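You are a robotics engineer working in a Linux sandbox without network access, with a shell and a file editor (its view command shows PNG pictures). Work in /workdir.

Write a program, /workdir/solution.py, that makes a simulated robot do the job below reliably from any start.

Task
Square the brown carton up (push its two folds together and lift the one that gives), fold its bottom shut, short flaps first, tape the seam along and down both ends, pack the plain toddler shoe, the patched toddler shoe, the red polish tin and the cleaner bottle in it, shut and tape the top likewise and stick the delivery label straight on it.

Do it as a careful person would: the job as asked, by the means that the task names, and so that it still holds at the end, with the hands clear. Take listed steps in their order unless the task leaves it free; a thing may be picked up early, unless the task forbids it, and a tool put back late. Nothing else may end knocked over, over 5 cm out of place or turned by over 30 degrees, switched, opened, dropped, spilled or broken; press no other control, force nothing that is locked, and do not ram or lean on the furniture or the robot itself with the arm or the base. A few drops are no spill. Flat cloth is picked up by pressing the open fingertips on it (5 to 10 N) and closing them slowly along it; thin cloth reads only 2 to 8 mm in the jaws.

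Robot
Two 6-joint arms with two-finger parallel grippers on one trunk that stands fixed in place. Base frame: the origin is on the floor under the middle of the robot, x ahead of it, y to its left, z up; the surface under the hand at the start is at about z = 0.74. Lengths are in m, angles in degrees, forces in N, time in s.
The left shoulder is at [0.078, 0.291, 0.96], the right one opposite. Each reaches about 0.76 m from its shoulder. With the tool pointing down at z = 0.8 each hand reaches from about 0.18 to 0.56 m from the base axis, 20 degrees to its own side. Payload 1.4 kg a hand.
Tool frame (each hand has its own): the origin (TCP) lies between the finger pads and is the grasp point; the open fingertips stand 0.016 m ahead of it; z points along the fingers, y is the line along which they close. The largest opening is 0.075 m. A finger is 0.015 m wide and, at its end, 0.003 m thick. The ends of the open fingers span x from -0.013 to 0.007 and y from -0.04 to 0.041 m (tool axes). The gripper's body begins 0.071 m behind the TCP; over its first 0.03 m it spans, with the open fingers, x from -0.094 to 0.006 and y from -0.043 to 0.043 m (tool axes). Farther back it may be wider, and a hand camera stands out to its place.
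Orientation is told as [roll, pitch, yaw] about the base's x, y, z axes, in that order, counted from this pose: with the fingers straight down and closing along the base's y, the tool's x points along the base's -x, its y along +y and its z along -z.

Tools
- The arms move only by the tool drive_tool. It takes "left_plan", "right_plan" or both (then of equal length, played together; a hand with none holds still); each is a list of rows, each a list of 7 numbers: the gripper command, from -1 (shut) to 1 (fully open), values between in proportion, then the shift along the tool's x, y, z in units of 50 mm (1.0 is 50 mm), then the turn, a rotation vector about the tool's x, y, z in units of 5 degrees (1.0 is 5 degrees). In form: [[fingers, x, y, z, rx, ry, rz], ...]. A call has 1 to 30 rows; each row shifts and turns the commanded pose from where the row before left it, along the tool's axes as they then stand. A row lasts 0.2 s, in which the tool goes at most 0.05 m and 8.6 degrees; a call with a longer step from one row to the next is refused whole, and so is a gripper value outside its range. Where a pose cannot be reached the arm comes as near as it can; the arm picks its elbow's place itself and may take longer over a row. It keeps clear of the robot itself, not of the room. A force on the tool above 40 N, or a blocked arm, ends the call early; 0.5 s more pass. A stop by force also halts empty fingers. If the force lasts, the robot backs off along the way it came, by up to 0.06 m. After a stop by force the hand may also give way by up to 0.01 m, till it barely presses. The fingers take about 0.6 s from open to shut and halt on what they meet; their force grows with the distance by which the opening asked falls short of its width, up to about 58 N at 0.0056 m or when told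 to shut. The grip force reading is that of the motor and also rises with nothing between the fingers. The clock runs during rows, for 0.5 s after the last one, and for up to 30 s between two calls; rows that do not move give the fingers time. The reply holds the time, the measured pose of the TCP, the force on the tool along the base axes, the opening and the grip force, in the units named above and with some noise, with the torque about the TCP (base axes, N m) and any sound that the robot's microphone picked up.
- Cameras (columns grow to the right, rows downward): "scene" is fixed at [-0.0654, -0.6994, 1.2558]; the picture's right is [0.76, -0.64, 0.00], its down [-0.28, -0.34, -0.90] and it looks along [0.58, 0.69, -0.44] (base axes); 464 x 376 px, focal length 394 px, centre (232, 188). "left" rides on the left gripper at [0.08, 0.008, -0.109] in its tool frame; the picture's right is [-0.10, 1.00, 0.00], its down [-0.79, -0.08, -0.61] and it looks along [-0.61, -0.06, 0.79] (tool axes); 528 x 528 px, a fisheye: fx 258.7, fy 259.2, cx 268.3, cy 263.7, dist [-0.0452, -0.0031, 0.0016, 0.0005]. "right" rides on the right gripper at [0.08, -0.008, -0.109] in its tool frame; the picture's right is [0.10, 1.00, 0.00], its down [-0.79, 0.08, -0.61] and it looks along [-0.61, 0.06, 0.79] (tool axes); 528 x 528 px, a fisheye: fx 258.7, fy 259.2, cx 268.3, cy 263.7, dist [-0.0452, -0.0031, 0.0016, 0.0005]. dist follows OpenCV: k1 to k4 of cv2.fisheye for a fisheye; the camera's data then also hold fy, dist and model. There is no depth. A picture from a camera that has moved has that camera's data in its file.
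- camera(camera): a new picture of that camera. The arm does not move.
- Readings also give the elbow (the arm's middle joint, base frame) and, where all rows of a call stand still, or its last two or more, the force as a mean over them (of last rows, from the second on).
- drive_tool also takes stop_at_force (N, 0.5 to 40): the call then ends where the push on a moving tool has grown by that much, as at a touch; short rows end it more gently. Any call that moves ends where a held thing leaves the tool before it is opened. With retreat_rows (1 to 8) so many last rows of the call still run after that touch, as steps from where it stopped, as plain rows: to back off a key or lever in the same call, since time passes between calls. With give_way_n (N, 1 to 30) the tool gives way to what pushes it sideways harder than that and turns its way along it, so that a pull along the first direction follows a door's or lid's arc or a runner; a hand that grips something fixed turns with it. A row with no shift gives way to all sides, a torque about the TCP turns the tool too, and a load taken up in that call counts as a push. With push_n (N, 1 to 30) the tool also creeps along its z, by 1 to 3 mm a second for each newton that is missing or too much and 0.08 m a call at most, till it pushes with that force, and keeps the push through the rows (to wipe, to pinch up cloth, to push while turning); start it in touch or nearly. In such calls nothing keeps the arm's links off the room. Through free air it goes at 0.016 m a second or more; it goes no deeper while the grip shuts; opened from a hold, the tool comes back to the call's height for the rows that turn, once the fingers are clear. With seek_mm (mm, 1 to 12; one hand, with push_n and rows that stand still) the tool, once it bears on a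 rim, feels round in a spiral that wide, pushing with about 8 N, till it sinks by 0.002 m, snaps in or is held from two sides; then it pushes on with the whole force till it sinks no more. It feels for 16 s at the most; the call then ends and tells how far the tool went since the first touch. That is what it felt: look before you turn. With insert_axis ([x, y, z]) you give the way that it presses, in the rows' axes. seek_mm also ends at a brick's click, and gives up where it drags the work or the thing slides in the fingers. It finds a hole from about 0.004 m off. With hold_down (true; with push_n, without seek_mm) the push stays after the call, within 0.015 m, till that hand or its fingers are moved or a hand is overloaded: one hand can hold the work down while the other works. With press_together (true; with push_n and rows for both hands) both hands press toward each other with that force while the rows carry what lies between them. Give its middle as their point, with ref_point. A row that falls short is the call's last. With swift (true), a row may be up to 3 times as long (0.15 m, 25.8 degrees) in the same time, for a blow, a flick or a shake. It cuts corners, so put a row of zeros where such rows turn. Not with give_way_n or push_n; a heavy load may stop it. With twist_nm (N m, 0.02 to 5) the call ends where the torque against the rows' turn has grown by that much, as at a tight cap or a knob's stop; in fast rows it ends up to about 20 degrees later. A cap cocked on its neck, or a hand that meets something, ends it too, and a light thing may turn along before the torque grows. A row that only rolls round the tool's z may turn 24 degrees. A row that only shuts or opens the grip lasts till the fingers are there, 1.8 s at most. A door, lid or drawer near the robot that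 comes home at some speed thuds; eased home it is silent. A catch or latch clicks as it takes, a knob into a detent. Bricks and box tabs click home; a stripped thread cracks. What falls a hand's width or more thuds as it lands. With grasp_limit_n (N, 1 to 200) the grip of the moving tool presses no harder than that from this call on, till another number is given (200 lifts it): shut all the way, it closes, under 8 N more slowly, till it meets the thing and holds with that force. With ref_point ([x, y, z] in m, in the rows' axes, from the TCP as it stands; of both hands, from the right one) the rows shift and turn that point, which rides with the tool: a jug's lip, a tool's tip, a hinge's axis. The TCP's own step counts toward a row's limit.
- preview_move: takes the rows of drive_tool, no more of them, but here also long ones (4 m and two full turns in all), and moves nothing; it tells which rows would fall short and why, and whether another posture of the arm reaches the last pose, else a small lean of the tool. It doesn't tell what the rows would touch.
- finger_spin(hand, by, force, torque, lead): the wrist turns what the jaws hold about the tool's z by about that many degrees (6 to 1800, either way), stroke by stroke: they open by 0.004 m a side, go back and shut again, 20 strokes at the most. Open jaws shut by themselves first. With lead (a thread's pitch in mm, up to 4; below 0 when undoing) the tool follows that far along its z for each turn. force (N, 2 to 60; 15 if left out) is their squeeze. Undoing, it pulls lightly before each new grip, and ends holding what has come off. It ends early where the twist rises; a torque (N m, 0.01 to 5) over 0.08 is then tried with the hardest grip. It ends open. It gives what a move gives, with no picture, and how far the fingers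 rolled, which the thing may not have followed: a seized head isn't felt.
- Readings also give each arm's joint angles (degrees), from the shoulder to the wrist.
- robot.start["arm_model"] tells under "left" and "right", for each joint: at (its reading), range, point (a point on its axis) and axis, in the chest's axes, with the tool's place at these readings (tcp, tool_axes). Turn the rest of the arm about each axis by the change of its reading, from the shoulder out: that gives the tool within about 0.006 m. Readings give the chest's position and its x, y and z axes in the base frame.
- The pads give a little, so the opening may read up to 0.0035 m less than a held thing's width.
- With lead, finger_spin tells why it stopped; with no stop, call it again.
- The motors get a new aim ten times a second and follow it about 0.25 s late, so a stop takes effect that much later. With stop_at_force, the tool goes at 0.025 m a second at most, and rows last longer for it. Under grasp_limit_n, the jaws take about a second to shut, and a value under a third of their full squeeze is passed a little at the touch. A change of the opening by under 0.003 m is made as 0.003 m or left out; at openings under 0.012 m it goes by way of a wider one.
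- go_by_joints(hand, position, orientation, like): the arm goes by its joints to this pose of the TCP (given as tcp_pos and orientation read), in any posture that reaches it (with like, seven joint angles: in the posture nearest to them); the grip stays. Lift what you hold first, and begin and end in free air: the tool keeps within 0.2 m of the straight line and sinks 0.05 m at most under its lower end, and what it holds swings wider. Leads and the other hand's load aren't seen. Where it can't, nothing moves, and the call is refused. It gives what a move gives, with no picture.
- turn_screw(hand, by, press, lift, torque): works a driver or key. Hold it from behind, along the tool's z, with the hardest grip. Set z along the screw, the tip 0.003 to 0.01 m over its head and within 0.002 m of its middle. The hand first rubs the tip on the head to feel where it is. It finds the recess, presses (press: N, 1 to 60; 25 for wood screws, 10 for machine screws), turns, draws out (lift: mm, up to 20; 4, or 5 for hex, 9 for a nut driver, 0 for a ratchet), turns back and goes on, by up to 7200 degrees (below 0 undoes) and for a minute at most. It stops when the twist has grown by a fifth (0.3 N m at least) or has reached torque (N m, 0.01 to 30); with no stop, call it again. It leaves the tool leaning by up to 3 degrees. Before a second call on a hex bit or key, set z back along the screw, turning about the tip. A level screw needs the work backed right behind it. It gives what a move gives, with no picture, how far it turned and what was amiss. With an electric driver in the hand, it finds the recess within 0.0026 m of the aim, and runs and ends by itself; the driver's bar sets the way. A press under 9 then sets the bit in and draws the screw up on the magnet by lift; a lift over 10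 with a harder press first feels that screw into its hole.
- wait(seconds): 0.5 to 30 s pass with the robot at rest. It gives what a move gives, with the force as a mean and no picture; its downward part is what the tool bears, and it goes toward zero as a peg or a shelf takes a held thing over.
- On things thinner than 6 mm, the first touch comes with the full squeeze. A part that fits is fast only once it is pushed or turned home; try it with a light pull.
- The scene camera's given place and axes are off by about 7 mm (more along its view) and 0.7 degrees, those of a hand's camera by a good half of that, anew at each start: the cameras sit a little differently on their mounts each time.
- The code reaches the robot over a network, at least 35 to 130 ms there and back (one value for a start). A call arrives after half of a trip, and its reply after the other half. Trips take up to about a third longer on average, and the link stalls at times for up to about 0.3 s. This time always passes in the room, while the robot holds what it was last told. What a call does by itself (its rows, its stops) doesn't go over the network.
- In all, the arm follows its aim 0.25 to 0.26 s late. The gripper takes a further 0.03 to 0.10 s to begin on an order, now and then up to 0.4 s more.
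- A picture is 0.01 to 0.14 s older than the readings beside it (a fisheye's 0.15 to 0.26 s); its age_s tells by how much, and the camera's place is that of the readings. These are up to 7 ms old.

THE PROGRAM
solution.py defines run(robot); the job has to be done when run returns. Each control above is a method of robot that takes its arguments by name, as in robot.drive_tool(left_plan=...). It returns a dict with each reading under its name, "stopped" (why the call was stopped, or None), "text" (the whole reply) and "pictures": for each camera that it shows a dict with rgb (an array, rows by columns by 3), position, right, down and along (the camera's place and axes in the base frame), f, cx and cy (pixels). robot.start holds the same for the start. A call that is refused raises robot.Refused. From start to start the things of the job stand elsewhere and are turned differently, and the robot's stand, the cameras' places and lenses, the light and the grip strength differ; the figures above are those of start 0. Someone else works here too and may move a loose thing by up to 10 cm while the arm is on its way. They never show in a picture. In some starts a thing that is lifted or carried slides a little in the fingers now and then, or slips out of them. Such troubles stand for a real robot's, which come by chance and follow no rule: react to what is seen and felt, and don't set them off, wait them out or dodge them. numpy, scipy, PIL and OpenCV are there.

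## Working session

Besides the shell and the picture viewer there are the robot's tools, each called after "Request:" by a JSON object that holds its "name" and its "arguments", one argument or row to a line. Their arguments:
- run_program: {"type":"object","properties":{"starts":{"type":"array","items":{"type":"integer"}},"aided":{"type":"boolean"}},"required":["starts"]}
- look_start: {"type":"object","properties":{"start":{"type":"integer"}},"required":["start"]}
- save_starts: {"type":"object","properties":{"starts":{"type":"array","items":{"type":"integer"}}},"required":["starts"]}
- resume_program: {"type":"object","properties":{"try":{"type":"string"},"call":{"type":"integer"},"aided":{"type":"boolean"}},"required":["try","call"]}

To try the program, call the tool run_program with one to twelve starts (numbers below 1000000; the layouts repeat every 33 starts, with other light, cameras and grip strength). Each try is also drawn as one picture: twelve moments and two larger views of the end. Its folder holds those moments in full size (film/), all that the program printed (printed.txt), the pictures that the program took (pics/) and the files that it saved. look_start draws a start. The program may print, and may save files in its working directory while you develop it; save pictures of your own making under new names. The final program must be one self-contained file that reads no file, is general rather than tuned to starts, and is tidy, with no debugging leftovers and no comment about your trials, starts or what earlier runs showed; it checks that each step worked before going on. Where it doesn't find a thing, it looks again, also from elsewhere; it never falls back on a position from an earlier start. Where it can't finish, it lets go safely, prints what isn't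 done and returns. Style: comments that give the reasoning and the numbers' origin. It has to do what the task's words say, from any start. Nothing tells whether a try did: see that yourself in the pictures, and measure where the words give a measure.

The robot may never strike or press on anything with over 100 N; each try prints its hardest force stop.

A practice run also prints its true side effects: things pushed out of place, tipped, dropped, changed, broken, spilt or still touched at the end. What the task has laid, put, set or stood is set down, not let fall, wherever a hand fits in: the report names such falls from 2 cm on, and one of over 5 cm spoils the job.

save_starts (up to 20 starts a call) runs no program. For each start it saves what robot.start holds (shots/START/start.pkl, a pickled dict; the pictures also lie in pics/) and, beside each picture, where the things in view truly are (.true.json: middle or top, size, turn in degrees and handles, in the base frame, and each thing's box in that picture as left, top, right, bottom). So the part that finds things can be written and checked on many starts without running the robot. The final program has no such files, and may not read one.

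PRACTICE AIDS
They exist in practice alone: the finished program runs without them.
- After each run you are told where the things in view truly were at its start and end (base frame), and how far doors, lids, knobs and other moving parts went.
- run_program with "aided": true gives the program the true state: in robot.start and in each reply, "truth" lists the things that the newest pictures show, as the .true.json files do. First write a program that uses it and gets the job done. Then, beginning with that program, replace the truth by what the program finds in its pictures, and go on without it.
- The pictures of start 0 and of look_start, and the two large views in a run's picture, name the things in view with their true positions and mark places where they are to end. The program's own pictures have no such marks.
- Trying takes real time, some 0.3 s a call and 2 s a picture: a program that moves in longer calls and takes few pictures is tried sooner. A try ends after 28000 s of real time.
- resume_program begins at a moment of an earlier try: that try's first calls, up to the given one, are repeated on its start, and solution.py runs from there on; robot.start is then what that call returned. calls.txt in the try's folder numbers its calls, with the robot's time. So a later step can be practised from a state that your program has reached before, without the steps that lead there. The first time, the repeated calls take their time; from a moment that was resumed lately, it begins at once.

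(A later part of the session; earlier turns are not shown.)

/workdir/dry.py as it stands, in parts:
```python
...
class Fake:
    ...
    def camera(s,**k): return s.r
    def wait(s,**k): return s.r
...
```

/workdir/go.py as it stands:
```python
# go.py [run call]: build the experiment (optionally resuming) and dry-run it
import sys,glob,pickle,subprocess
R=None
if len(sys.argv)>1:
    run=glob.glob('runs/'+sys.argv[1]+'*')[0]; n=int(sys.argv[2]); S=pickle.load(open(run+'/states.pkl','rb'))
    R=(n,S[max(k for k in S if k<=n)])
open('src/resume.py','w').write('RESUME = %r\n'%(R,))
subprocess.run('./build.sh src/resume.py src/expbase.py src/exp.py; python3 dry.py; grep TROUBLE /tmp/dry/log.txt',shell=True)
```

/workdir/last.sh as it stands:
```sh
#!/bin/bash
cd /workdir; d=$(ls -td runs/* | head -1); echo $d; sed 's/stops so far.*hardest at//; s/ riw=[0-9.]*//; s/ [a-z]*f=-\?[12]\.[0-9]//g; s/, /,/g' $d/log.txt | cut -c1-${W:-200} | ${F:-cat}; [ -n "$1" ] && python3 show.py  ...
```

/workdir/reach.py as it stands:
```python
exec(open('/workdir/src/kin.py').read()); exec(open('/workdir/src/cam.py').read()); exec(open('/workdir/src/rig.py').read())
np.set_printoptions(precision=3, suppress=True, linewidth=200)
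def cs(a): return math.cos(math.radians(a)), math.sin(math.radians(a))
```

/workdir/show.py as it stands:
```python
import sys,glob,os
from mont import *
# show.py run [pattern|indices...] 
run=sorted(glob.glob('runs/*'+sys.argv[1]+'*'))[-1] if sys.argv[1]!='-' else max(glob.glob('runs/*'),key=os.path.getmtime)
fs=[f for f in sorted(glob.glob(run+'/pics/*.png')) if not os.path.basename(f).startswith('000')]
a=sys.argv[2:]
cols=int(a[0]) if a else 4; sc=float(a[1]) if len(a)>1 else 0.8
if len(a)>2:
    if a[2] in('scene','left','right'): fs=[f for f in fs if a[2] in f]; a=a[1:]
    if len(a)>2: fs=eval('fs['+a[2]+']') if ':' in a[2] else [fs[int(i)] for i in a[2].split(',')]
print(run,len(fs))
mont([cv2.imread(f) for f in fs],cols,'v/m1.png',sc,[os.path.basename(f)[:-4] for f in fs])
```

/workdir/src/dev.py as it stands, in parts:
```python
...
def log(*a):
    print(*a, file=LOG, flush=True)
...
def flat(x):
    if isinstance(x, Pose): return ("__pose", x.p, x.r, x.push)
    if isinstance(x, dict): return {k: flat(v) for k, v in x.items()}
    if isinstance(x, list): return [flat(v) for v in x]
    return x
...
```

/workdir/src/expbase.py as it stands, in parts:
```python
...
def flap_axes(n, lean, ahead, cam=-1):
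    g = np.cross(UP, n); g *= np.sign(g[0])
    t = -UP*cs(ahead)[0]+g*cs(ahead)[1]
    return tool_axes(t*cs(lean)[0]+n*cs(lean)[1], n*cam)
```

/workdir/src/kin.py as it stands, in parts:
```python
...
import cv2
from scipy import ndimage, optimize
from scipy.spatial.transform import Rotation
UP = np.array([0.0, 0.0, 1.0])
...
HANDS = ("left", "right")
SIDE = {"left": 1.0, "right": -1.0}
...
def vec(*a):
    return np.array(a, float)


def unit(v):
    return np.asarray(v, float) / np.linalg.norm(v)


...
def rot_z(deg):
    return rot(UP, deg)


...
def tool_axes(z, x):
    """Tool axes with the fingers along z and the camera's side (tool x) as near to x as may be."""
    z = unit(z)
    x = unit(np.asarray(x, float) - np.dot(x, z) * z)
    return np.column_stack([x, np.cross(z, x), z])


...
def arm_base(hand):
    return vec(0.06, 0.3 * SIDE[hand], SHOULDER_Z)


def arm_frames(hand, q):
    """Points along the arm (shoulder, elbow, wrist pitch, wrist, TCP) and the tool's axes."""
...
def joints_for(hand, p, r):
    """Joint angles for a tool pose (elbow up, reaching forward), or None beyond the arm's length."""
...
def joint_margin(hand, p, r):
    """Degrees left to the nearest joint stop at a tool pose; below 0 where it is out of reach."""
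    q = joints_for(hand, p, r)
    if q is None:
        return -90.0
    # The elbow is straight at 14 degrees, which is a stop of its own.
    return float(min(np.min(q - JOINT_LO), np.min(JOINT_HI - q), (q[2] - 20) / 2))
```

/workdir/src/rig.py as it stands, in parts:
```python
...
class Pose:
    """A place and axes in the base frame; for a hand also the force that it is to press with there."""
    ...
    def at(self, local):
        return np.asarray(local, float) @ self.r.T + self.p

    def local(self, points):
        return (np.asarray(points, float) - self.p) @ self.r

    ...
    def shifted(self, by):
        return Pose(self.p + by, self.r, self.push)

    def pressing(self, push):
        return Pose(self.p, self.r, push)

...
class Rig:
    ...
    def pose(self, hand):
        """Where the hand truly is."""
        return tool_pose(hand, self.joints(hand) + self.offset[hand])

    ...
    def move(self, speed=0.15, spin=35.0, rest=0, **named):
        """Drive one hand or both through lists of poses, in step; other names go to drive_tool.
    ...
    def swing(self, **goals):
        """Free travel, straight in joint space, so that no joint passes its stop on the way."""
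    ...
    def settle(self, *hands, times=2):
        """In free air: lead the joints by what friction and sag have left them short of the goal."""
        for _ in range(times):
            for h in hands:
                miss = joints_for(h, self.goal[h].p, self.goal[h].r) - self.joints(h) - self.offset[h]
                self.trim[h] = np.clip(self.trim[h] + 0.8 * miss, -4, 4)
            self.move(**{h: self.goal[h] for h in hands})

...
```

Request:
{"name": "resume_program", "arguments": {
  "try": "runs/033_start0",
  "call": 105,
  "aided": true
}}

```text
start 0: the program ran to its end; ended at 284 s after 5 calls; force stops 0; side effects: none; picture: runs/034_start0/film.png
truly, at the start (base frame, m): plain toddler shoe middle [0.385, 0.166, 0.761], turned -88.0 degrees; brown carton inside top [0.426, -0.129, 0.828], turned -95.0 degrees; patched toddler shoe middle [0.385, 0.074, 0.761], turned -91.0 degrees; red polish tin middle [0.431, 0.267, 0.752], turned 167.0 degrees; cleaner bottle middle [0.687, 0.007, 0.784], turned 69.0 degrees; delivery label middle [0.565, 0.185, 0.815], turned -90.0 degrees; brown carton left bottom flap middle [0.384, -0.089, 0.749], turned to 0.0 degrees (shut 90.0, open 0.0); brown carton front bottom flap middle [0.377, -0.124, 0.742], turned to 0.0 degrees (shut 90.0, open 0.0); brown carton left wall middle [0.479, -0.098, 0.749], turned to 2.0 degrees (shut 90.0, open 0.0); brown carton back bottom flap middle [0.361, -0.293, 0.752], turned to 0.0 degrees (shut 90.0, open 0.0); brown carton right bottom flap middle [0.362, -0.328, 0.745], turned to -0.0 degrees (shut 90.0, open 0.0); label feeder middle [0.591, 0.185, 0.777], turned -90.0 degrees; brown carton back wall middle [0.459, -0.302, 0.752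], turned to 178.0 degrees (shut 90.0, open 0.0); brown carton left top flap middle [0.573, -0.107, 0.749], turned to 0.0 degrees (shut 90.0, open 0.0); brown carton right wall middle [0.456, -0.337, 0.745], turned to 2.0 degrees (shut 90.0, open 0.0); brown carton front top flap middle [0.574, -0.142, 0.742], turned to 0.0 degrees (shut 90.0, open 0.0)
truly, at the end (base frame, m): brown carton middle [0.324, -0.186, 0.881], turned -74.0 degrees; plain toddler shoe middle [0.385, 0.166, 0.761], turned -88.0 degrees; brown carton inside top [0.407, -0.162, 0.931], turned -74.0 degrees; patched toddler shoe middle [0.385, 0.074, 0.761], turned -91.0 degrees; red polish tin middle [0.431, 0.267, 0.752], turned 167.0 degrees; cleaner bottle middle [0.687, 0.007, 0.784], turned 69.0 degrees; brown carton right bottom flap middle [0.432, -0.241, 0.943], turned to 77.0 degrees (shut 90.0, open 0.0); brown carton left bottom flap middle [0.384, -0.089, 0.941], turned to 79.9 degrees (shut 90.0, open 0.0); brown carton front bottom flap middle [0.323, -0.186, 0.98], turned to -1.4 degrees (shut 90.0, open 0.0); brown carton left wall middle [0.374, -0.048, 0.881], turned to 87.7 degrees (shut 90.0, open 0.0); brown carton right wall middle [0.442, -0.282, 0.881], turned to 87.7 degrees (shut 90.0, open 0.0); brown carton back bottom flap middle [0.493, -0.143, 0.98], turned to -1.4 degrees (shut 90.0, open 0.0); brown carton back wall middle [0.492, -0.143, 0.881], turned to 92.3 degrees (shut 90.0, open 0.0); brown carton left top flap middle [0.374, -0.049, 0.787], turned to 1.3 degrees (shut 90.0, open 0.0); brown carton right top flap middle [0.442, -0.282, 0.787], turned to 0.0 degrees (shut 90.0, open 0.0); brown carton front top flap middle [0.324, -0.186, 0.783], turned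 to 0.9 degrees (shut 90.0, open 0.0)
truly, parts that move: brown carton left bottom flap turns from 90 (shut) to 0 (open) degrees: 0 at the start, 0 to 139.3 on the way, 79.9 at the end; brown carton front bottom flap turns from 90 (shut) to 0 (open) degrees: 0 at the start, -2.4 to 0.6 on the way, -1.4 at the end; brown carton left wall turns from 90 (shut) to 0 (open) degrees: 2 at the start, 2 to 87.7 on the way, 87.7 at the end; brown carton back bottom flap turns from 90 (shut) to 0 (open) degrees: 0 at the start, -3.7 to 1.3 on the way, -1.4 at the end; brown carton right bottom flap turns from 90 (shut) to 0 (open) degrees: -0 at the start, -0 to 140.9 on the way, 77 at the end; brown carton back wall turns from 90 (shut) to 0 (open) degrees: 178 at the start, 92.3 to 178 on the way, 92.3 at the end; brown carton left top flap turns from 90 (shut) to 0 (open) degrees: 0 at the start, 0 to 1.3 on the way, 1.3 at the end; brown carton right wall turns from 90 (shut) to 0 (open) degrees: 2 at the start, 2 to 87.7 on the way, 87.7 at the end
```

```bash
cd /workdir; ./last.sh 3 0.8
```

```text
runs/034_start0
#106 t261 L[0.391,-0.081,0.995] F[0,0,-2] o0 e[1,0,-1] R[0.444,-0.237,1.0] F[1,1,-2] o0 e[-1,-1,0]  lebf=79.9 lew=87.7 ribf=77 C[0.324,-0.186,0.881] y-74 t90
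#107 t263 L[0.372,-0.042,1.036] F[2,-3,0] o0 e[2,-1,-1] R[0.425,-0.279,1.039] F[1,1,-1] o0 e[0,-2,-1]  lebf=79.9 lew=87.7 ribf=77 C[0.324,-0.186,0.881] y-74 t90
#108 cam right  lebf=79.9 lew=87.7 ribf=77 C[0.324,-0.186,0.881] y-74 t90
#109 t284 L[0.371,-0.041,1.036] F[2,-2,1] o0 e[2,0,0] R[0.425,-0.279,1.04] F[0,-1,0] o0 e[0,-1,0]  lebf=79.9 lew=87.7 ribf=77 C[0.324,-0.186,0.881] y-74 t90
#110 cam left  lebf=79.9 lew=87.7 ribf=77 C[0.324,-0.186,0.881] y-74 t90
runs/034_start0 3
```

View /workdir/v/m1.png

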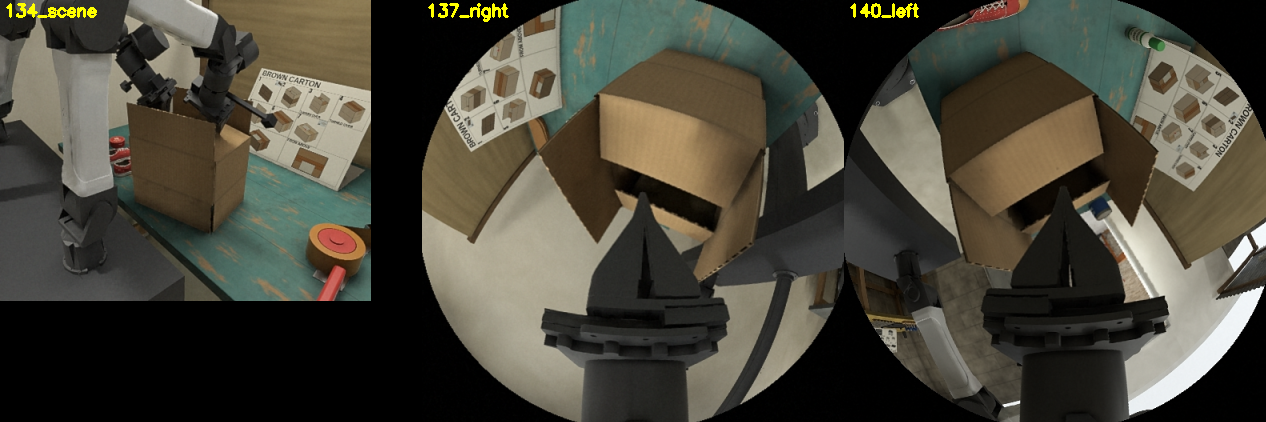

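```bash
cd /workdir
cat > src/shape.py <<'E'


def line_of_balls(a, b, radius, step=None):
    count = 2 + int(np.linalg.norm(np.subtract(b, a)) / (step or radius))
    return np.column_stack([np.linspace(a, b, count), np.full(count, radius)])


def finger_balls(opening):
    """The two fingers, as balls (x, y, z, radius) in the tool frame. Each is a wedge, measured in the pictures."""
    balls = []
    for z, back, front, thick in ((0.0145, -0.007, 0.0, 0.003), (0.007, -0.014, 0.001, 0.0045), (0.0, -0.021, 0.002, 0.006),
                                  (-0.01, -0.031, 0.004, 0.008), (-0.02, -0.041, 0.005, 0.011),
                                  (-0.03, -0.051, 0.006, 0.015), (-0.04, -0.062, 0.008, 0.02), (-0.053, -0.09, 0.01, 0.026)):
        for side in (-1, 1):
            y = side * (opening + thick) / 2
            balls.append(line_of_balls((back + thick / 2, y, z), (front - thick / 2, y, z), thick / 2, 0.012))
    return np.vstack(balls)


BODY_BALLS = np.vstack([line_of_balls((-0.088, y, -0.078), (-0.002, y, -0.078), 0.014, 0.018) for y in (-0.033, -0.011, 0.011, 0.033)]
                       + [line_of_balls((-0.044, 0, -0.11), (-0.044, 0, -0.175), 0.03, 0.02),  # the gripper's motor
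                          line_of_balls((-0.01, 0, -0.11), (0.07, 0, -0.12), 0.008, 0.015), [[0.08, 0, -0.12, 0.02]]])  # camera


def placed(pose, balls):
    return np.column_stack([pose.at(balls[:, :3]), balls[:, 3]])


def arm_balls(hand, pose):
    """Upper arm, forearm and wrist at a tool pose, in the base frame."""
    (shoulder, elbow, pitch, wrist, _), _ = arm_frames(hand, joints_for(hand, pose.p, pose.r))
    across = unit(np.cross(UP, elbow - arm_base(hand) + wrist - shoulder))
    above = np.cross(unit(wrist - pitch), across)
    return np.vstack([line_of_balls(shoulder, elbow, 0.04), line_of_balls(elbow, pitch, 0.04),
                      line_of_balls(pitch, wrist + 0.06 * above, 0.033), line_of_balls(wrist, wrist + 0.06 * above, 0.032)])


def hand_balls(hand, pose, opening):
    return np.vstack([placed(pose, np.vstack([finger_balls(opening), BODY_BALLS])), arm_balls(hand, pose)])


def gap_between(a, b):
    return float(np.min(spatial.distance.cdist(a[:, :3], b[:, :3]) - a[:, 3:] - b[:, 3]))


def gap_to_block(balls, block, half):
    out = np.abs(block.local(balls[:, :3])) - half
    return float(np.min(np.linalg.norm(np.maximum(out, 0), axis=1) + np.minimum(out.max(axis=1), 0) - balls[:, 3]))
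E
sed -i 's/from scipy import ndimage, optimize/from scipy import ndimage, optimize, spatial/' src/kin.py
cat build.sh; sed -i "s#exec(open('/workdir/src/rig.py').read())#exec(open('/workdir/src/rig.py').read()); exec(open('/workdir/src/shape.py').read())#" reach.py
sed -i 's#src/rig.py#src/rig.py src/shape.py#' build.sh
cat > o1.py <<'E'
exec(open('reach.py').read())
def lean_axes(e, g, le, lg, roll):
    """fingers down, pointing le toward e and lg toward g; ramp (-x) faces g turned by roll"""
    z = unit(-UP + e*math.tan(math.radians(le)) + g*math.tan(math.radians(lg)))
    return tool_axes(z, -(rot_z(roll)@g))
def on_flap(hinge, n, R, ang, r, gap=0.0, corner=vec(-0.008,0,0.016)):
    d = UP*cs(ang)[0]+n*cs(ang)[1]; out = UP*cs(ang)[1]-n*cs(ang)[0]
    return Pose(hinge+r*d+(0.004+gap)*out-R@corner, R)
def poses(c,yaw,top,P,a,back):
    e=vec(*cs(yaw),0); g=np.cross(UP,e); out={}
    for h in HANDS:
        n = -g if h==back else g
        le,lg0,lg1,roll=P[h]
        R=lean_axes(e,n,le,np.interp(a,[0,90],[lg0,lg1]),roll)
        out[h]=on_flap(vec(*c,top)-n*0.085-e*SIDE[h]*0.02,n,R,a,0.07,np.interp(a,[0,30],[0.01,0]))
    return out
def score(x,c,yaw,back,show=False):
    P={'left':x[:4],'right':x[4:]}; m=99; d=9
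    for top in (0.937,0.86):
      for a in (0,30,60,90):
        p=poses(c,yaw,top,P,a,back); mm=[joint_margin(h,p[h].p,p[h].r) for h in HANDS]; m=min(m,*mm)
        if min(mm)>-50: d=min(d,gap_between(*[hand_balls(h,p[h],0) for h in HANDS]))
    if show: print(c,yaw,back,np.round(x),'margin',round(m,1),'gap',round(d,3))
    return -(min(m,12)+min(d,0.025)*600-0.06*(abs(x[1])+abs(x[5]))-0.05*(abs(x[3])+abs(x[7]))-0.02*(abs(x[0])+abs(x[4])+abs(x[2])+abs(x[6])))
for c,yaw in (((.408,-.165),-74),((.41,-.16),-60)):
  for back in HANDS:
    r=optimize.differential_evolution(score,[(0,50),(-30,25),(-20,45),(-60,60),(-50,10),(-30,25),(-20,45),(-60,60)],args=(c,yaw,back),maxiter=18,popsize=6,seed=1,polish=False)
    score(r.x,c,yaw,back,True)
E
time python3 o1.py
```

```text
#!/bin/bash
cd /workdir; cat src/kin.py src/cam.py src/rig.py src/dev.py "$@" > solution.py; python3 -m py_compile solution.py
(0.408, -0.165) -74 left [ 41.  -6.  -6.  12. -19.  15.   4.  -1.] margin 12.7 gap 0.036
(0.408, -0.165) -74 right [ 44.  -7.  -8.   4. -41. -17.  -5.  60.] margin 9.4 gap 0.046
(0.41, -0.16) -60 left [41. -1. 14.  4. -6. 13.  9. -4.] margin 12.4 gap 0.03
(0.41, -0.16) -60 right [ 42.   1.   6.   0. -13. -21. -12.  55.] margin 12.8 gap 0.033
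real	0m31.825s
user	0m31.725s
sys	0m0.062s
```

```bash
cd /workdir; cat >> src/expbase.py <<'E'
def lean_axes(e, g, le, lg, roll):
    """fingers down, pointing le toward e and lg toward g; ramp (-x) faces g turned by roll"""
    z = unit(-UP + e*math.tan(math.radians(le)) + g*math.tan(math.radians(lg)))
    return tool_axes(z, -(rot_z(roll)@g))
E
cat > src/exp.py <<'E'
def exp(spy, rig):
    c = vec(0.408,-0.165,0.937); e = vec(*cs(-75),0); g = np.cross(UP,e)
    P = {"left": (41,-3,-3,10), "right": (-19,12,4,0)}
    def F(h, a, out=0):
        n = -g*SIDE[h]; le,lg0,lg1,roll = P[h]
        R = lean_axes(e,n,le,np.interp(a,[0,90],[lg0,lg1]),roll)
        return on_flap(c-n*0.085-e*SIDE[h]*0.015,n,R,a,0.07,np.interp(a,[0,30],[0.01,0])+out)
    rig.move(**{h: rig.goal[h].shifted(vec(-0.02,0.03*SIDE[h],0.025)) for h in HANDS})
    rig.swing(**{h: F(h, 0, 0.02).shifted(0.05*UP) for h in HANDS})
    rig.move(speed=0.08, **{h: F(h, 0, 0.02) for h in HANDS}); rig.settle(*HANDS, times=1)
    for a in (0,15,30,45,60,75,90,100):
        rig.move(speed=0.03, rest=2, **{h: F(h, a) for h in HANDS}); log("   a", a)
        if a in (30, 60, 100): spy.camera(camera="scene")
    for a in (90,75,60,45,30):
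        rig.move(speed=0.04, rest=2, **{h: F(h, a) for h in HANDS}); log("   a", a)
    spy.camera(camera="scene")
E
python3 go.py 034 110
```

```text
dry ok 1
TROUBLE the left hand cannot reach [ 0.523 -0.107  1.069]
```

```bash
cd /workdir; python3 - <<'E'
s=open('src/exp.py').read()
s=s.replace("rig.swing(**{h: F(h, 0, 0.02).shifted(0.05*UP) for h in HANDS})","rig.swing(left=F('left',0,0.015).shifted(-0.14*e+0.035*UP), right=F('right',0,0.02).shifted(0.045*UP))").replace("rig.move(speed=0.08, **{h: F(h, 0, 0.02) for h in HANDS})","rig.move(speed=0.08, **{h: F(h, 0, 0.012) for h in HANDS})")
open('src/exp.py','w').write(s)
E
python3 go.py 034 110
```

```text
dry ok 1
TROUBLE the left hand cannot reach [0.482 0.027 1.054] [  27.9758   18.3291   77.3478   50.5885   63.5209 -120.1708]
```

```bash
cd /workdir; sed -i 's/(41,-3,-3,10)/(41,-3,-3,20)/' src/exp.py; python3 go.py 034 110
```

```text
dry ok 17
```

Request:
{"name": "resume_program", "arguments": {
  "try": "runs/034_start0",
  "call": 110,
  "aided": true
}}

```text
start 0: the program ran to its end; ended at 314 s after 21 calls; force stops 7, the hardest at 52 N; side effects: none; picture: runs/035_start0/film.png
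truly, at the start (base frame, m): plain toddler shoe middle [0.385, 0.166, 0.761], turned -88.0 degrees; brown carton inside top [0.426, -0.129, 0.828], turned -95.0 degrees; patched toddler shoe middle [0.385, 0.074, 0.761], turned -91.0 degrees; red polish tin middle [0.431, 0.267, 0.752], turned 167.0 degrees; cleaner bottle middle [0.687, 0.007, 0.784], turned 69.0 degrees; delivery label middle [0.565, 0.185, 0.815], turned -90.0 degrees; brown carton left bottom flap middle [0.384, -0.089, 0.749], turned to 0.0 degrees (shut 90.0, open 0.0); brown carton front bottom flap middle [0.377, -0.124, 0.742], turned to 0.0 degrees (shut 90.0, open 0.0); brown carton left wall middle [0.479, -0.098, 0.749], turned to 2.0 degrees (shut 90.0, open 0.0); brown carton back bottom flap middle [0.361, -0.293, 0.752], turned to 0.0 degrees (shut 90.0, open 0.0); brown carton right bottom flap middle [0.362, -0.328, 0.745], turned to -0.0 degrees (shut 90.0, open 0.0); label feeder middle [0.591, 0.185, 0.777], turned -90.0 degrees; brown carton back wall middle [0.459, -0.302, 0.752], turned to 178.0 degrees (shut 90.0, open 0.0); brown carton left top flap middle [0.573, -0.107, 0.749], turned to 0.0 degrees (shut 90.0, open 0.0); brown carton right wall middle [0.456, -0.337, 0.745], turned to 2.0 degrees (shut 90.0, open 0.0); brown carton front top flap middle [0.574, -0.142, 0.742], turned to 0.0 degrees (shut 90.0, open 0.0)
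truly, at the end (base frame, m): brown carton middle [0.4, -0.161, 0.881], turned -66.0 degrees; plain toddler shoe middle [0.385, 0.166, 0.761], turned -88.0 degrees; brown carton inside top [0.479, -0.125, 0.931], turned -66.0 degrees; patched toddler shoe middle [0.385, 0.074, 0.761], turned -91.0 degrees; red polish tin middle [0.431, 0.267, 0.752], turned 167.0 degrees; cleaner bottle middle [0.687, 0.007, 0.784], turned 69.0 degrees; brown carton front bottom flap middle [0.4, -0.16, 0.98], turned to 1.0 degrees (shut 90.0, open 0.0); brown carton left bottom flap middle [0.447, -0.056, 0.941], turned to 79.9 degrees (shut 90.0, open 0.0); brown carton back bottom flap middle [0.56, -0.096, 0.98], turned to 1.3 degrees (shut 90.0, open 0.0); brown carton right bottom flap middle [0.514, -0.2, 0.943], turned to 76.9 degrees (shut 90.0, open 0.0); brown carton back wall middle [0.561, -0.096, 0.881], turned to 92.1 degrees (shut 90.0, open 0.0); brown carton left wall middle [0.431, -0.017, 0.881], turned to 87.9 degrees (shut 90.0, open 0.0); brown carton right wall middle [0.53, -0.239, 0.881], turned to 87.9 degrees (shut 90.0, open 0.0); brown carton front top flap middle [0.396, -0.162, 0.783], turned to -4.7 degrees (shut 90.0, open 0.0); brown carton back top flap middle [0.557, -0.097, 0.783], turned to 5.2 degrees (shut 90.0, open 0.0); brown carton left top flap middle [0.431, -0.018, 0.786], turned to 1.2 degrees (shut 90.0, open 0.0)
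truly, parts that move: brown carton left bottom flap turns from 90 (shut) to 0 (open) degrees: 0 at the start, 0 to 80.6 on the way, 79.9 at the end; brown carton front bottom flap turns from 90 (shut) to 0 (open) degrees: 0 at the start, -1.4 to 13.2 on the way, 1 at the end; brown carton left wall turns from 90 (shut) to 0 (open) degrees: 2 at the start, 2 to 89.7 on the way, 87.9 at the end; brown carton back bottom flap turns from 90 (shut) to 0 (open) degrees: 0 at the start, -1.4 to 10.7 on the way, 1.3 at the end; brown carton right bottom flap turns from 90 (shut) to 0 (open) degrees: -0 at the start, -0 to 77.8 on the way, 76.9 at the end; brown carton back wall turns from 90 (shut) to 0 (open) degrees: 178 at the start, 90.3 to 178 on the way, 92.1 at the end; brown carton left top flap turns from 90 (shut) to 0 (open) degrees: 0 at the start, 0 to 1.3 on the way, 1.2 at the end; brown carton right wall turns from 90 (shut) to 0 (open) degrees: 2 at the start, 2 to 89.7 on the way, 87.9 at the end
```

```bash
cd /workdir; ./last.sh 4 0.9 scene
```

```text
runs/035_start0
#111 t285 L[0.351,-0.012,1.06] F[2,-4,2] o0 e[1,0,-1] R[0.406,-0.311,1.064] F[1,0,-2] o0 e[0,-3,-1]  lebf=79.9 lew=87.7 ribf=77 C[0.324,-0.186,0.881] y-74 t90
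#112 t288 L[0.486,0.03,1.059] F[-5,2,-3] o0 e[0,2,1] R[0.294,-0.213,1.068] F[-3,-1,-3] o0 e[-1,-1,-1]  lebf=79.9 lew=87.7 ribf=77 C[0.324,-0.186,0.881] y-74 t90
#113 t291 L[0.52,-0.108,1.026] F[-7,7,-3] o0 e[0,0,2] R[0.301,-0.211,1.024] F[0,0,1] o0 e[-2,-1,1]  lebf=79.9 lew=87.7 ribf=77 C[0.324,-0.186,0.881] y-74 t90
#114 t292 L[0.519,-0.108,1.024] F[-5,4,-1] o0 e[0,0,2] R[0.301,-0.21,1.024] F[-2,-1,0] o0 e[-3,-1,1]  lebf=79.9 lew=87.7 ribf=77 C[0.324,-0.186,0.881] y-74 t90
#115 t293 L[0.51,-0.109,1.022] F[7,-4,3] o0 e[2,2,0] R[0.311,-0.208,1.023] F[-3,-1,-1] o0 e[-5,-1,0]  lebf=79.9 lew=87.9 ribf=76.9 C[0.323,-0.187,0.881] y-73 t90
   a 0
#116 t295 L[0.496,-0.112,1.024] F[10,-2,3] o0 e[11,6,1] R[0.326,-0.206,1.022] F[-5,-2,0] o0 e[-13,-6,-1]  babf=8.7 frbf=10.7 lebf=79.9 lew=89.5 ribf=77.1 C[0.325,-0.189,0.881] y-74 t90
   a 15
#117 t297 L[0.491,-0.113,1.025] F[13,2,4] o0 e[27,11,10] R[0.328,-0.205,1.022] F[-8,-8,13] o0 e[-33,-11,6]  babf=10.2 frbf=12.6 lebf=79.9 lew=89.7 ribf=77.4 C[0.323,-0.19,0.881] y-73 t90
   a 30
#118 cam scene  babf=10.2 frbf=12.6 lebf=79.9 lew=89.7 ribf=77.4 C[0.323,-0.19,0.881] y-73 t90
#119 t298 L[0.487,-0.115,1.027] F[13,4,7] o0 e[37,13,22] R[0.33,-0.204,1.018] F[-7,-11,25] o0 e[-46,-14,13]  babf=10.7 frbf=13.2 lebf=80.1 lew=89.7 ribf=77.8 C[0.323,-0.19,0.881] y-73 t90
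   a 45
#120 t300 L[0.494,-0.111,1.036] F[-4,7,1] o0 e[56,19,45] R[0.326,-0.202,1.023] F[-2,-4,16] o0 e[-62,-15,32]  44 N stopped in row 5 (right hand): the force on the tool passed its limit at 44 N (the rea
   a 60
#121 cam scene  frbf=11.2 lebf=80.1 lew=89.4 ribf=77 C[0.325,-0.186,0.881] y-74 t90
#122 t302 L[0.492,-0.112,1.04] F[-3,6,0] o0 e[62,21,66] R[0.333,-0.199,1.023] F[-3,-4,16] o0 e[-63,-14,48]  48 N stopped in row 8 (right hand): the force on the tool passed its limit at 48 N (the read
   a 75
#123 t304 L[0.491,-0.114,1.042] F[-1,1,2] o0 e[64,20,86] R[0.336,-0.197,1.023] F[-4,-4,15] o0 e[-63,-13,66]  48 N stopped in row 6 (right hand): the force on the tool passed its limit at 47 N (the rea
   a 90
#124 t305 L[0.486,-0.127,1.044] F[-2,2,0] o0 e[58,7,100] R[0.334,-0.196,1.023] F[0,-3,16] o0 e[-65,-12,79]  49 N stopped in row 6 (right hand): the force on the tool passed its limit at 49 N (the read
   a 100
#125 cam scene  batf=5.3 frbf=11.9 lebf=80.6 lew=89.4 ribf=77 C[0.334,-0.181,0.881] y-74 t90
#126 t307 L[0.472,-0.128,1.022] F[-1,2,-1] o0 e[44,6,66] R[0.336,-0.195,1.024] F[-1,-5,17] o0 e[-64,-11,67]  51 N stopped in row 6 (right hand): the force on the tool passed its limit at 51 N (the rea
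   a 90
#127 t309 L[0.456,-0.13,1.002] F[3,-3,0] o0 e[26,3,28] R[0.339,-0.192,1.024] F[-3,-5,17] o0 e[-56,-6,49]  52 N stopped in row 6 (right hand): the force on the tool passed its limit at 52 N (the readin
   a 75
#128 t311 L[0.446,-0.132,1.0] F[2,0,1] o0 e[8,-1,9] R[0.341,-0.187,1.024] F[-2,-3,15] o0 e[-47,0,33]  52 N stopped in row 7 (right hand): the force on the tool passed its limit at 42 N (the readings a
   a 60
#129 t313 L[0.45,-0.128,1.004] F[-2,2,-1] o0 e[1,0,0] R[0.374,-0.179,1.013] F[-4,-2,22] o0 e[-2,11,8]  52 N  batf=17.9 frbf=12.6 frtf=-17.7 lebf=80.3 lew=89.6 ribf=77 C[0.372,-0.162,0.878] y-74 t90
   a 45
#130 t314 L[0.464,-0.123,1.016] F[-4,3,-2] o0 e[0,0,1] R[0.371,-0.196,1.006] F[4,0,2] o0 e[10,-2,-10]  52 N  batf=5.2 frtf=-4.7 lebf=79.9 lew=87.9 ribf=76.9 C[0.4,-0.161,0.881] y-66 t90
   a 30
#131 cam scene  batf=5.2 frtf=-4.7 lebf=79.9 lew=87.9 ribf=76.9 C[0.4,-0.161,0.881] y-66 t90
runs/035_start0 4
```

View /workdir/v/m1.png

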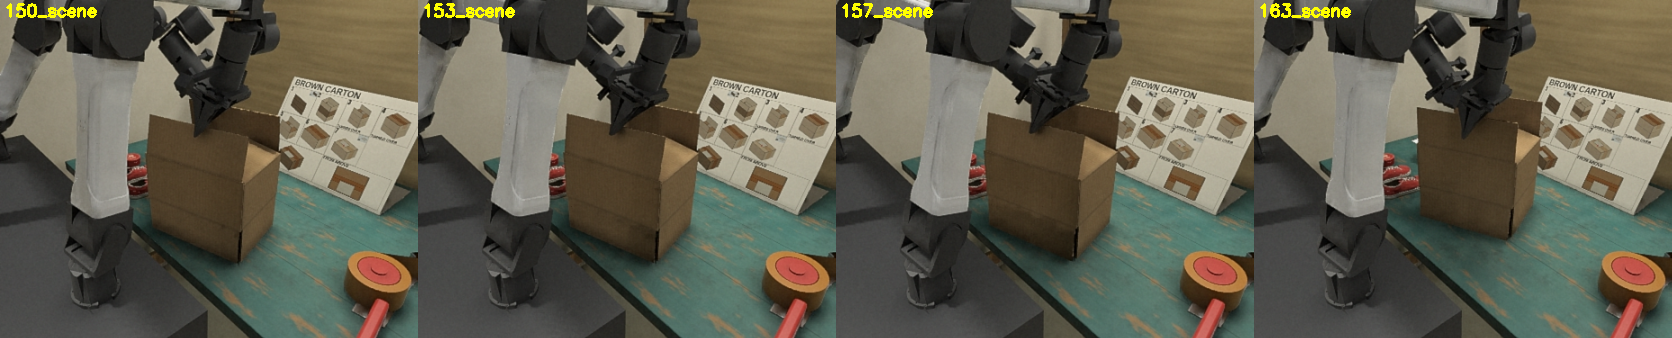

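```bash
cd /workdir
cat > src/exp.py <<'E'
def exp(spy, rig):
    c = vec(0.408,-0.165,0.933); g = vec(*cs(13.7),0); e = np.cross(g,UP)
    n = {"left": e, "right": -e}
    H = {h: c-0.12*n[h]+0.012*g for h in HANDS}
    lean = lambda a: np.interp(a, [90,120,135,150,165], [30,24,17,8,2])
    def F(h, a, N=0):
        R = flap_axes(n[h], lean(a), 17); out = UP*cs(a)[1]-n[h]*cs(a)[0]
        return on_flap(H[h], n[h], R, a, 0.058, 0, vec(np.interp(a,[100,125],[-0.008,0.001]),0,0.016)).pressing(-N*out)
    for a in (120,135,150,165):
        b = {h: hand_balls(h, F(h,a), 0) for h in HANDS}
        log(a, gap_between(*b.values()), [round(gap_to_block(b[h], Pose(H[h]-0.05*UP, np.column_stack([n[h],np.cross(UP,n[h]),UP])), vec(.002,.09,.054)),4) for h in HANDS],
            [round(gap_to_block(b[h], Pose(c+s*0.085*g, np.column_stack([e,g,UP])), vec(.12,.002,.09)),4) for h in HANDS for s in (-1,1)])
    rig.move(**{h: F(h, 70) for h in HANDS})
    for a, N in ((90,1),(120,4),(135,6),(145,7),(155,7.5),(165,8)):
        rig.move(speed=0.03, rest=2, **{h: F(h, a, N) for h in HANDS}); log("   a", a)
    spy.wait(seconds=4); spy.camera(camera="scene")
    rig.move(speed=0.04, rest=2, **{h: [F(h, a, N) for a, N in ((150,6),(135,4),(120,2),(90,0),(70,0))] for h in HANDS})
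    rig.move(speed=0.06, rest=3, **{h: rig.goal[h].shifted(vec(-0.02,0.05*SIDE[h],0.06)) for h in HANDS})
    spy.camera(camera="scene")
E
python3 go.py 034 110; grep -v '^#\|   a' /tmp/dry/log.txt
```

```text
dry ok 9
120 0.024685214246385992 [0.0232, 0.0232] [0.014, 0.0507, 0.014, 0.0507]
135 0.009062393059322339 [0.0183, 0.0183] [0.0156, 0.052, 0.0156, 0.052]
150 -0.0030313764857827392 [0.0137, 0.0137] [0.0186, 0.0528, 0.0186, 0.0528]
165 0.002919122328466207 [0.0058, 0.0058] [0.0189, 0.0529, 0.0189, 0.0498]
```

```bash
cd /workdir; sed -i 's/\[30,24,17,8,2\]/[30,27,22,14,5]/; s/+0.012\*g for h/+0.004*g for h/' src/exp.py; python3 go.py 034 110; grep -v '^#\|   a' /tmp/dry/log.txt
```

```text
dry ok 9
120 0.03640234783875533 [0.0203, 0.0203] [0.0054, 0.0581, 0.0054, 0.0581]
135 0.0297060725821714 [0.0128, 0.0128] [0.0062, 0.0593, 0.0062, 0.0593]
150 0.019840473865334628 [0.0068, 0.0068] [0.0085, 0.0603, 0.0085, 0.0603]
165 0.013312207534024066 [0.0022, 0.0022] [0.0109, 0.0609, 0.0109, 0.0577]
```

Request:
{"name": "resume_program", "arguments": {
  "try": "runs/034_start0",
  "call": 110,
  "aided": true
}}

```text
start 0: the program ran to its end; ended at 305 s after 12 calls; force stops 0; side effects: none; picture: runs/036_start0/film.png
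truly, at the start (base frame, m): plain toddler shoe middle [0.385, 0.166, 0.761], turned -88.0 degrees; brown carton inside top [0.426, -0.129, 0.828], turned -95.0 degrees; patched toddler shoe middle [0.385, 0.074, 0.761], turned -91.0 degrees; red polish tin middle [0.431, 0.267, 0.752], turned 167.0 degrees; cleaner bottle middle [0.687, 0.007, 0.784], turned 69.0 degrees; delivery label middle [0.565, 0.185, 0.815], turned -90.0 degrees; brown carton left bottom flap middle [0.384, -0.089, 0.749], turned to 0.0 degrees (shut 90.0, open 0.0); brown carton front bottom flap middle [0.377, -0.124, 0.742], turned to 0.0 degrees (shut 90.0, open 0.0); brown carton left wall middle [0.479, -0.098, 0.749], turned to 2.0 degrees (shut 90.0, open 0.0); brown carton back bottom flap middle [0.361, -0.293, 0.752], turned to 0.0 degrees (shut 90.0, open 0.0); brown carton right bottom flap middle [0.362, -0.328, 0.745], turned to -0.0 degrees (shut 90.0, open 0.0); label feeder middle [0.591, 0.185, 0.777], turned -90.0 degrees; brown carton back wall middle [0.459, -0.302, 0.752], turned to 178.0 degrees (shut 90.0, open 0.0); brown carton left top flap middle [0.573, -0.107, 0.749], turned to 0.0 degrees (shut 90.0, open 0.0); brown carton right wall middle [0.456, -0.337, 0.745], turned to 2.0 degrees (shut 90.0, open 0.0); brown carton front top flap middle [0.574, -0.142, 0.742], turned to 0.0 degrees (shut 90.0, open 0.0)
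truly, at the end (base frame, m): brown carton middle [0.322, -0.181, 0.881], turned -74.0 degrees; plain toddler shoe middle [0.385, 0.166, 0.761], turned -88.0 degrees; brown carton inside top [0.405, -0.157, 0.931], turned -74.0 degrees; patched toddler shoe middle [0.385, 0.074, 0.761], turned -91.0 degrees; red polish tin middle [0.431, 0.267, 0.752], turned 167.0 degrees; cleaner bottle middle [0.687, 0.007, 0.784], turned 69.0 degrees; brown carton left bottom flap middle [0.382, -0.082, 0.917], turned to 111.9 degrees (shut 90.0, open 0.0); brown carton right bottom flap middle [0.43, -0.239, 0.917], turned to 112.2 degrees (shut 90.0, open 0.0); brown carton left wall middle [0.372, -0.043, 0.881], turned to 87.6 degrees (shut 90.0, open 0.0); brown carton right wall middle [0.44, -0.277, 0.881], turned to 87.6 degrees (shut 90.0, open 0.0); brown carton front bottom flap middle [0.321, -0.181, 0.98], turned to -1.4 degrees (shut 90.0, open 0.0); brown carton back bottom flap middle [0.491, -0.139, 0.98], turned to -1.4 degrees (shut 90.0, open 0.0); brown carton back wall middle [0.49, -0.14, 0.881], turned to 92.4 degrees (shut 90.0, open 0.0); brown carton left top flap middle [0.373, -0.044, 0.787], turned to 1.2 degrees (shut 90.0, open 0.0); brown carton right top flap middle [0.44, -0.277, 0.787], turned to 0.0 degrees (shut 90.0, open 0.0); brown carton front top flap middle [0.322, -0.181, 0.783], turned to 1.0 degrees (shut 90.0, open 0.0)
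truly, parts that move: brown carton left bottom flap turns from 90 (shut) to 0 (open) degrees: 0 at the start, 0 to 172 on the way, 111.9 at the end; brown carton front bottom flap turns from 90 (shut) to 0 (open) degrees: 0 at the start, -1.4 to 0 on the way, -1.4 at the end; brown carton left wall turns from 90 (shut) to 0 (open) degrees: 2 at the start, 2 to 87.7 on the way, 87.6 at the end; brown carton back bottom flap turns from 90 (shut) to 0 (open) degrees: 0 at the start, -1.4 to 0 on the way, -1.4 at the end; brown carton right bottom flap turns from 90 (shut) to 0 (open) degrees: -0 at the start, -0 to 172 on the way, 112.2 at the end; brown carton back wall turns from 90 (shut) to 0 (open) degrees: 178 at the start, 92.3 to 178 on the way, 92.4 at the end; brown carton left top flap turns from 90 (shut) to 0 (open) degrees: 0 at the start, 0 to 1.3 on the way, 1.2 at the end; brown carton right wall turns from 90 (shut) to 0 (open) degrees: 2 at the start, 2 to 87.7 on the way, 87.6 at the end
```

```bash
cd /workdir; ./last.sh 4 0.9 scene | tail -n +6
```

```text
#111 t285 L[0.392,-0.085,0.968] F[-5,6,-2] o0 e[-2,1,-2] R[0.437,-0.243,0.973] F[-1,0,2] o0 e[-1,-4,1]  lebf=79.9 lew=87.7 ribf=77 C[0.324,-0.186,0.881] y-74 t90
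#112 t287 L[0.394,-0.087,0.949] F[-3,4,0] o0 e[0,3,1] R[0.436,-0.238,0.951] F[3,-2,2] o0 e[0,-2,-1]  lebf=101.4 lew=87.7 ribf=96.5 C[0.324,-0.186,0.881] y-74 t90
   a 90
#113 t289 L[0.393,-0.089,0.924] F[-2,3,2] o0 e[6,-9,6] R[0.433,-0.237,0.927] F[0,0,4] o0 e[-1,4,3]  lebf=128.5 lew=87.7 ribf=120.8 C[0.324,-0.186,0.881] y-74 t90
   a 120
#114 t290 L[0.388,-0.077,0.911] F[2,-2,2] o0 e[7,-12,7] R[0.434,-0.244,0.913] F[2,2,1] o0 e[-2,6,1]  lebf=149.9 lew=87.7 ribf=137.5 C[0.324,-0.186,0.881] y-74 t90
   a 135
#115 t292 L[0.385,-0.067,0.905] F[0,3,1] o0 e[7,-12,5] R[0.435,-0.252,0.906] F[3,1,1] o0 e[-3,7,0]  lebf=163.6 lew=87.7 ribf=149.1 C[0.324,-0.186,0.881] y-74 t90
   a 145
#116 t293 L[0.385,-0.062,0.9] F[-1,1,2] o0 e[9,-16,3] R[0.438,-0.26,0.902] F[0,2,3] o0 e[-3,8,0]  lebf=170 lew=87.6 ribf=159.9 C[0.323,-0.186,0.881] y-74 t90
   a 155
#117 t295 L[0.384,-0.058,0.899] F[-2,1,2] o0 e[10,-22,2] R[0.439,-0.266,0.899] F[0,3,1] o0 e[-4,10,-1]  lebf=172 lew=87.5 ribf=172 C[0.322,-0.182,0.882] y-74 t90
   a 165
#118 t299 L[0.384,-0.058,0.899] F[-2,-1,3] o0 e[10,-22,2] R[0.438,-0.266,0.899] F[-1,5,0] o0 e[-4,10,-1]  lebf=172 lew=87.6 ribf=172 C[0.322,-0.182,0.881] y-74 t90
#119 cam scene  lebf=172 lew=87.6 ribf=172 C[0.322,-0.182,0.881] y-74 t90
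#120 t302 L[0.394,-0.086,0.968] F[0,1,-2] o0 e[0,0,-2] R[0.437,-0.242,0.971] F[-1,1,-2] o0 e[-1,-2,-1]  lebf=111.9 lew=87.6 ribf=112.2 C[0.322,-0.181,0.881] y-74 t90
#121 t305 L[0.376,-0.036,1.03] F[1,-3,1] o0 e[2,1,1] R[0.417,-0.292,1.032] F[-3,2,-2] o0 e[-1,-1,1]  lebf=111.9 lew=87.6 ribf=112.2 C[0.322,-0.181,0.881] y-74 t90
#122 cam scene  lebf=111.9 lew=87.6 ribf=112.2 C[0.322,-0.181,0.881] y-74 t90
runs/036_start0 2
```

```bash
cd /workdir
sed -n '/^def exp/,$p' runs/035_start0/solution.py | sed 's/0.408,-0.165/0.406,-0.160/' > src/exp.py; python3 go.py 036 122
```

```text
dry ok 0
TROUBLE the right hand cannot reach [ 0.398 -0.309  1.039] [ -11.9603    9.0464   82.5355   85.2042   54.4885 -118.5737]
```

Request:
{"name": "resume_program", "arguments": {
  "try": "runs/036_start0",
  "call": 122,
  "aided": true
}}

```text
start 0: the program ran to its end; ended at 305 s after 0 calls; force stops 0; side effects: none; picture: runs/037_start0/film.png
truly, at the start (base frame, m): plain toddler shoe middle [0.385, 0.166, 0.761], turned -88.0 degrees; brown carton inside top [0.426, -0.129, 0.828], turned -95.0 degrees; patched toddler shoe middle [0.385, 0.074, 0.761], turned -91.0 degrees; red polish tin middle [0.431, 0.267, 0.752], turned 167.0 degrees; cleaner bottle middle [0.687, 0.007, 0.784], turned 69.0 degrees; delivery label middle [0.565, 0.185, 0.815], turned -90.0 degrees; brown carton left bottom flap middle [0.384, -0.089, 0.749], turned to 0.0 degrees (shut 90.0, open 0.0); brown carton front bottom flap middle [0.377, -0.124, 0.742], turned to 0.0 degrees (shut 90.0, open 0.0); brown carton left wall middle [0.479, -0.098, 0.749], turned to 2.0 degrees (shut 90.0, open 0.0); brown carton back bottom flap middle [0.361, -0.293, 0.752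], turned to 0.0 degrees (shut 90.0, open 0.0); brown carton right bottom flap middle [0.362, -0.328, 0.745], turned to -0.0 degrees (shut 90.0, open 0.0); label feeder middle [0.591, 0.185, 0.777], turned -90.0 degrees; brown carton back wall middle [0.459, -0.302, 0.752], turned to 178.0 degrees (shut 90.0, open 0.0); brown carton left top flap middle [0.573, -0.107, 0.749], turned to 0.0 degrees (shut 90.0, open 0.0); brown carton right wall middle [0.456, -0.337, 0.745], turned to 2.0 degrees (shut 90.0, open 0.0); brown carton front top flap middle [0.574, -0.142, 0.742], turned to 0.0 degrees (shut 90.0, open 0.0)
truly, at the end (base frame, m): brown carton middle [0.322, -0.181, 0.881], turned -74.0 degrees; plain toddler shoe middle [0.385, 0.166, 0.761], turned -88.0 degrees; brown carton inside top [0.405, -0.157, 0.931], turned -74.0 degrees; patched toddler shoe middle [0.385, 0.074, 0.761], turned -91.0 degrees; red polish tin middle [0.431, 0.267, 0.752], turned 167.0 degrees; cleaner bottle middle [0.687, 0.007, 0.784], turned 69.0 degrees; brown carton left bottom flap middle [0.382, -0.082, 0.917], turned to 111.9 degrees (shut 90.0, open 0.0); brown carton right bottom flap middle [0.43, -0.239, 0.917], turned to 112.2 degrees (shut 90.0, open 0.0); brown carton left wall middle [0.372, -0.043, 0.881], turned to 87.6 degrees (shut 90.0, open 0.0); brown carton right wall middle [0.44, -0.277, 0.881], turned to 87.6 degrees (shut 90.0, open 0.0); brown carton front bottom flap middle [0.321, -0.181, 0.98], turned to -1.4 degrees (shut 90.0, open 0.0); brown carton back bottom flap middle [0.491, -0.139, 0.98], turned to -1.4 degrees (shut 90.0, open 0.0); brown carton back wall middle [0.49, -0.14, 0.881], turned to 92.4 degrees (shut 90.0, open 0.0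); brown carton left top flap middle [0.373, -0.044, 0.787], turned to 1.2 degrees (shut 90.0, open 0.0); brown carton right top flap middle [0.44, -0.277, 0.787], turned to 0.0 degrees (shut 90.0, open 0.0); brown carton front top flap middle [0.322, -0.181, 0.783], turned to 1.0 degrees (shut 90.0, open 0.0)
truly, parts that move: brown carton left bottom flap turns from 90 (shut) to 0 (open) degrees: 0 at the start, 0 to 172 on the way, 111.9 at the end; brown carton front bottom flap turns from 90 (shut) to 0 (open) degrees: 0 at the start, -1.4 to 0 on the way, -1.4 at the end; brown carton left wall turns from 90 (shut) to 0 (open) degrees: 2 at the start, 2 to 87.7 on the way, 87.6 at the end; brown carton back bottom flap turns from 90 (shut) to 0 (open) degrees: 0 at the start, -1.4 to 0 on the way, -1.4 at the end; brown carton right bottom flap turns from 90 (shut) to 0 (open) degrees: -0 at the start, -0 to 172 on the way, 112.2 at the end; brown carton back wall turns from 90 (shut) to 0 (open) degrees: 178 at the start, 92.3 to 178 on the way, 92.4 at the end; brown carton left top flap turns from 90 (shut) to 0 (open) degrees: 0 at the start, 0 to 1.3 on the way, 1.2 at the end; brown carton right wall turns from 90 (shut) to 0 (open) degrees: 2 at the start, 2 to 87.7 on the way, 87.6 at the end
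```

```bash
cd /workdir; ./last.sh 4 0.9 scene | tail -n +5
```

```text
(no output)
```

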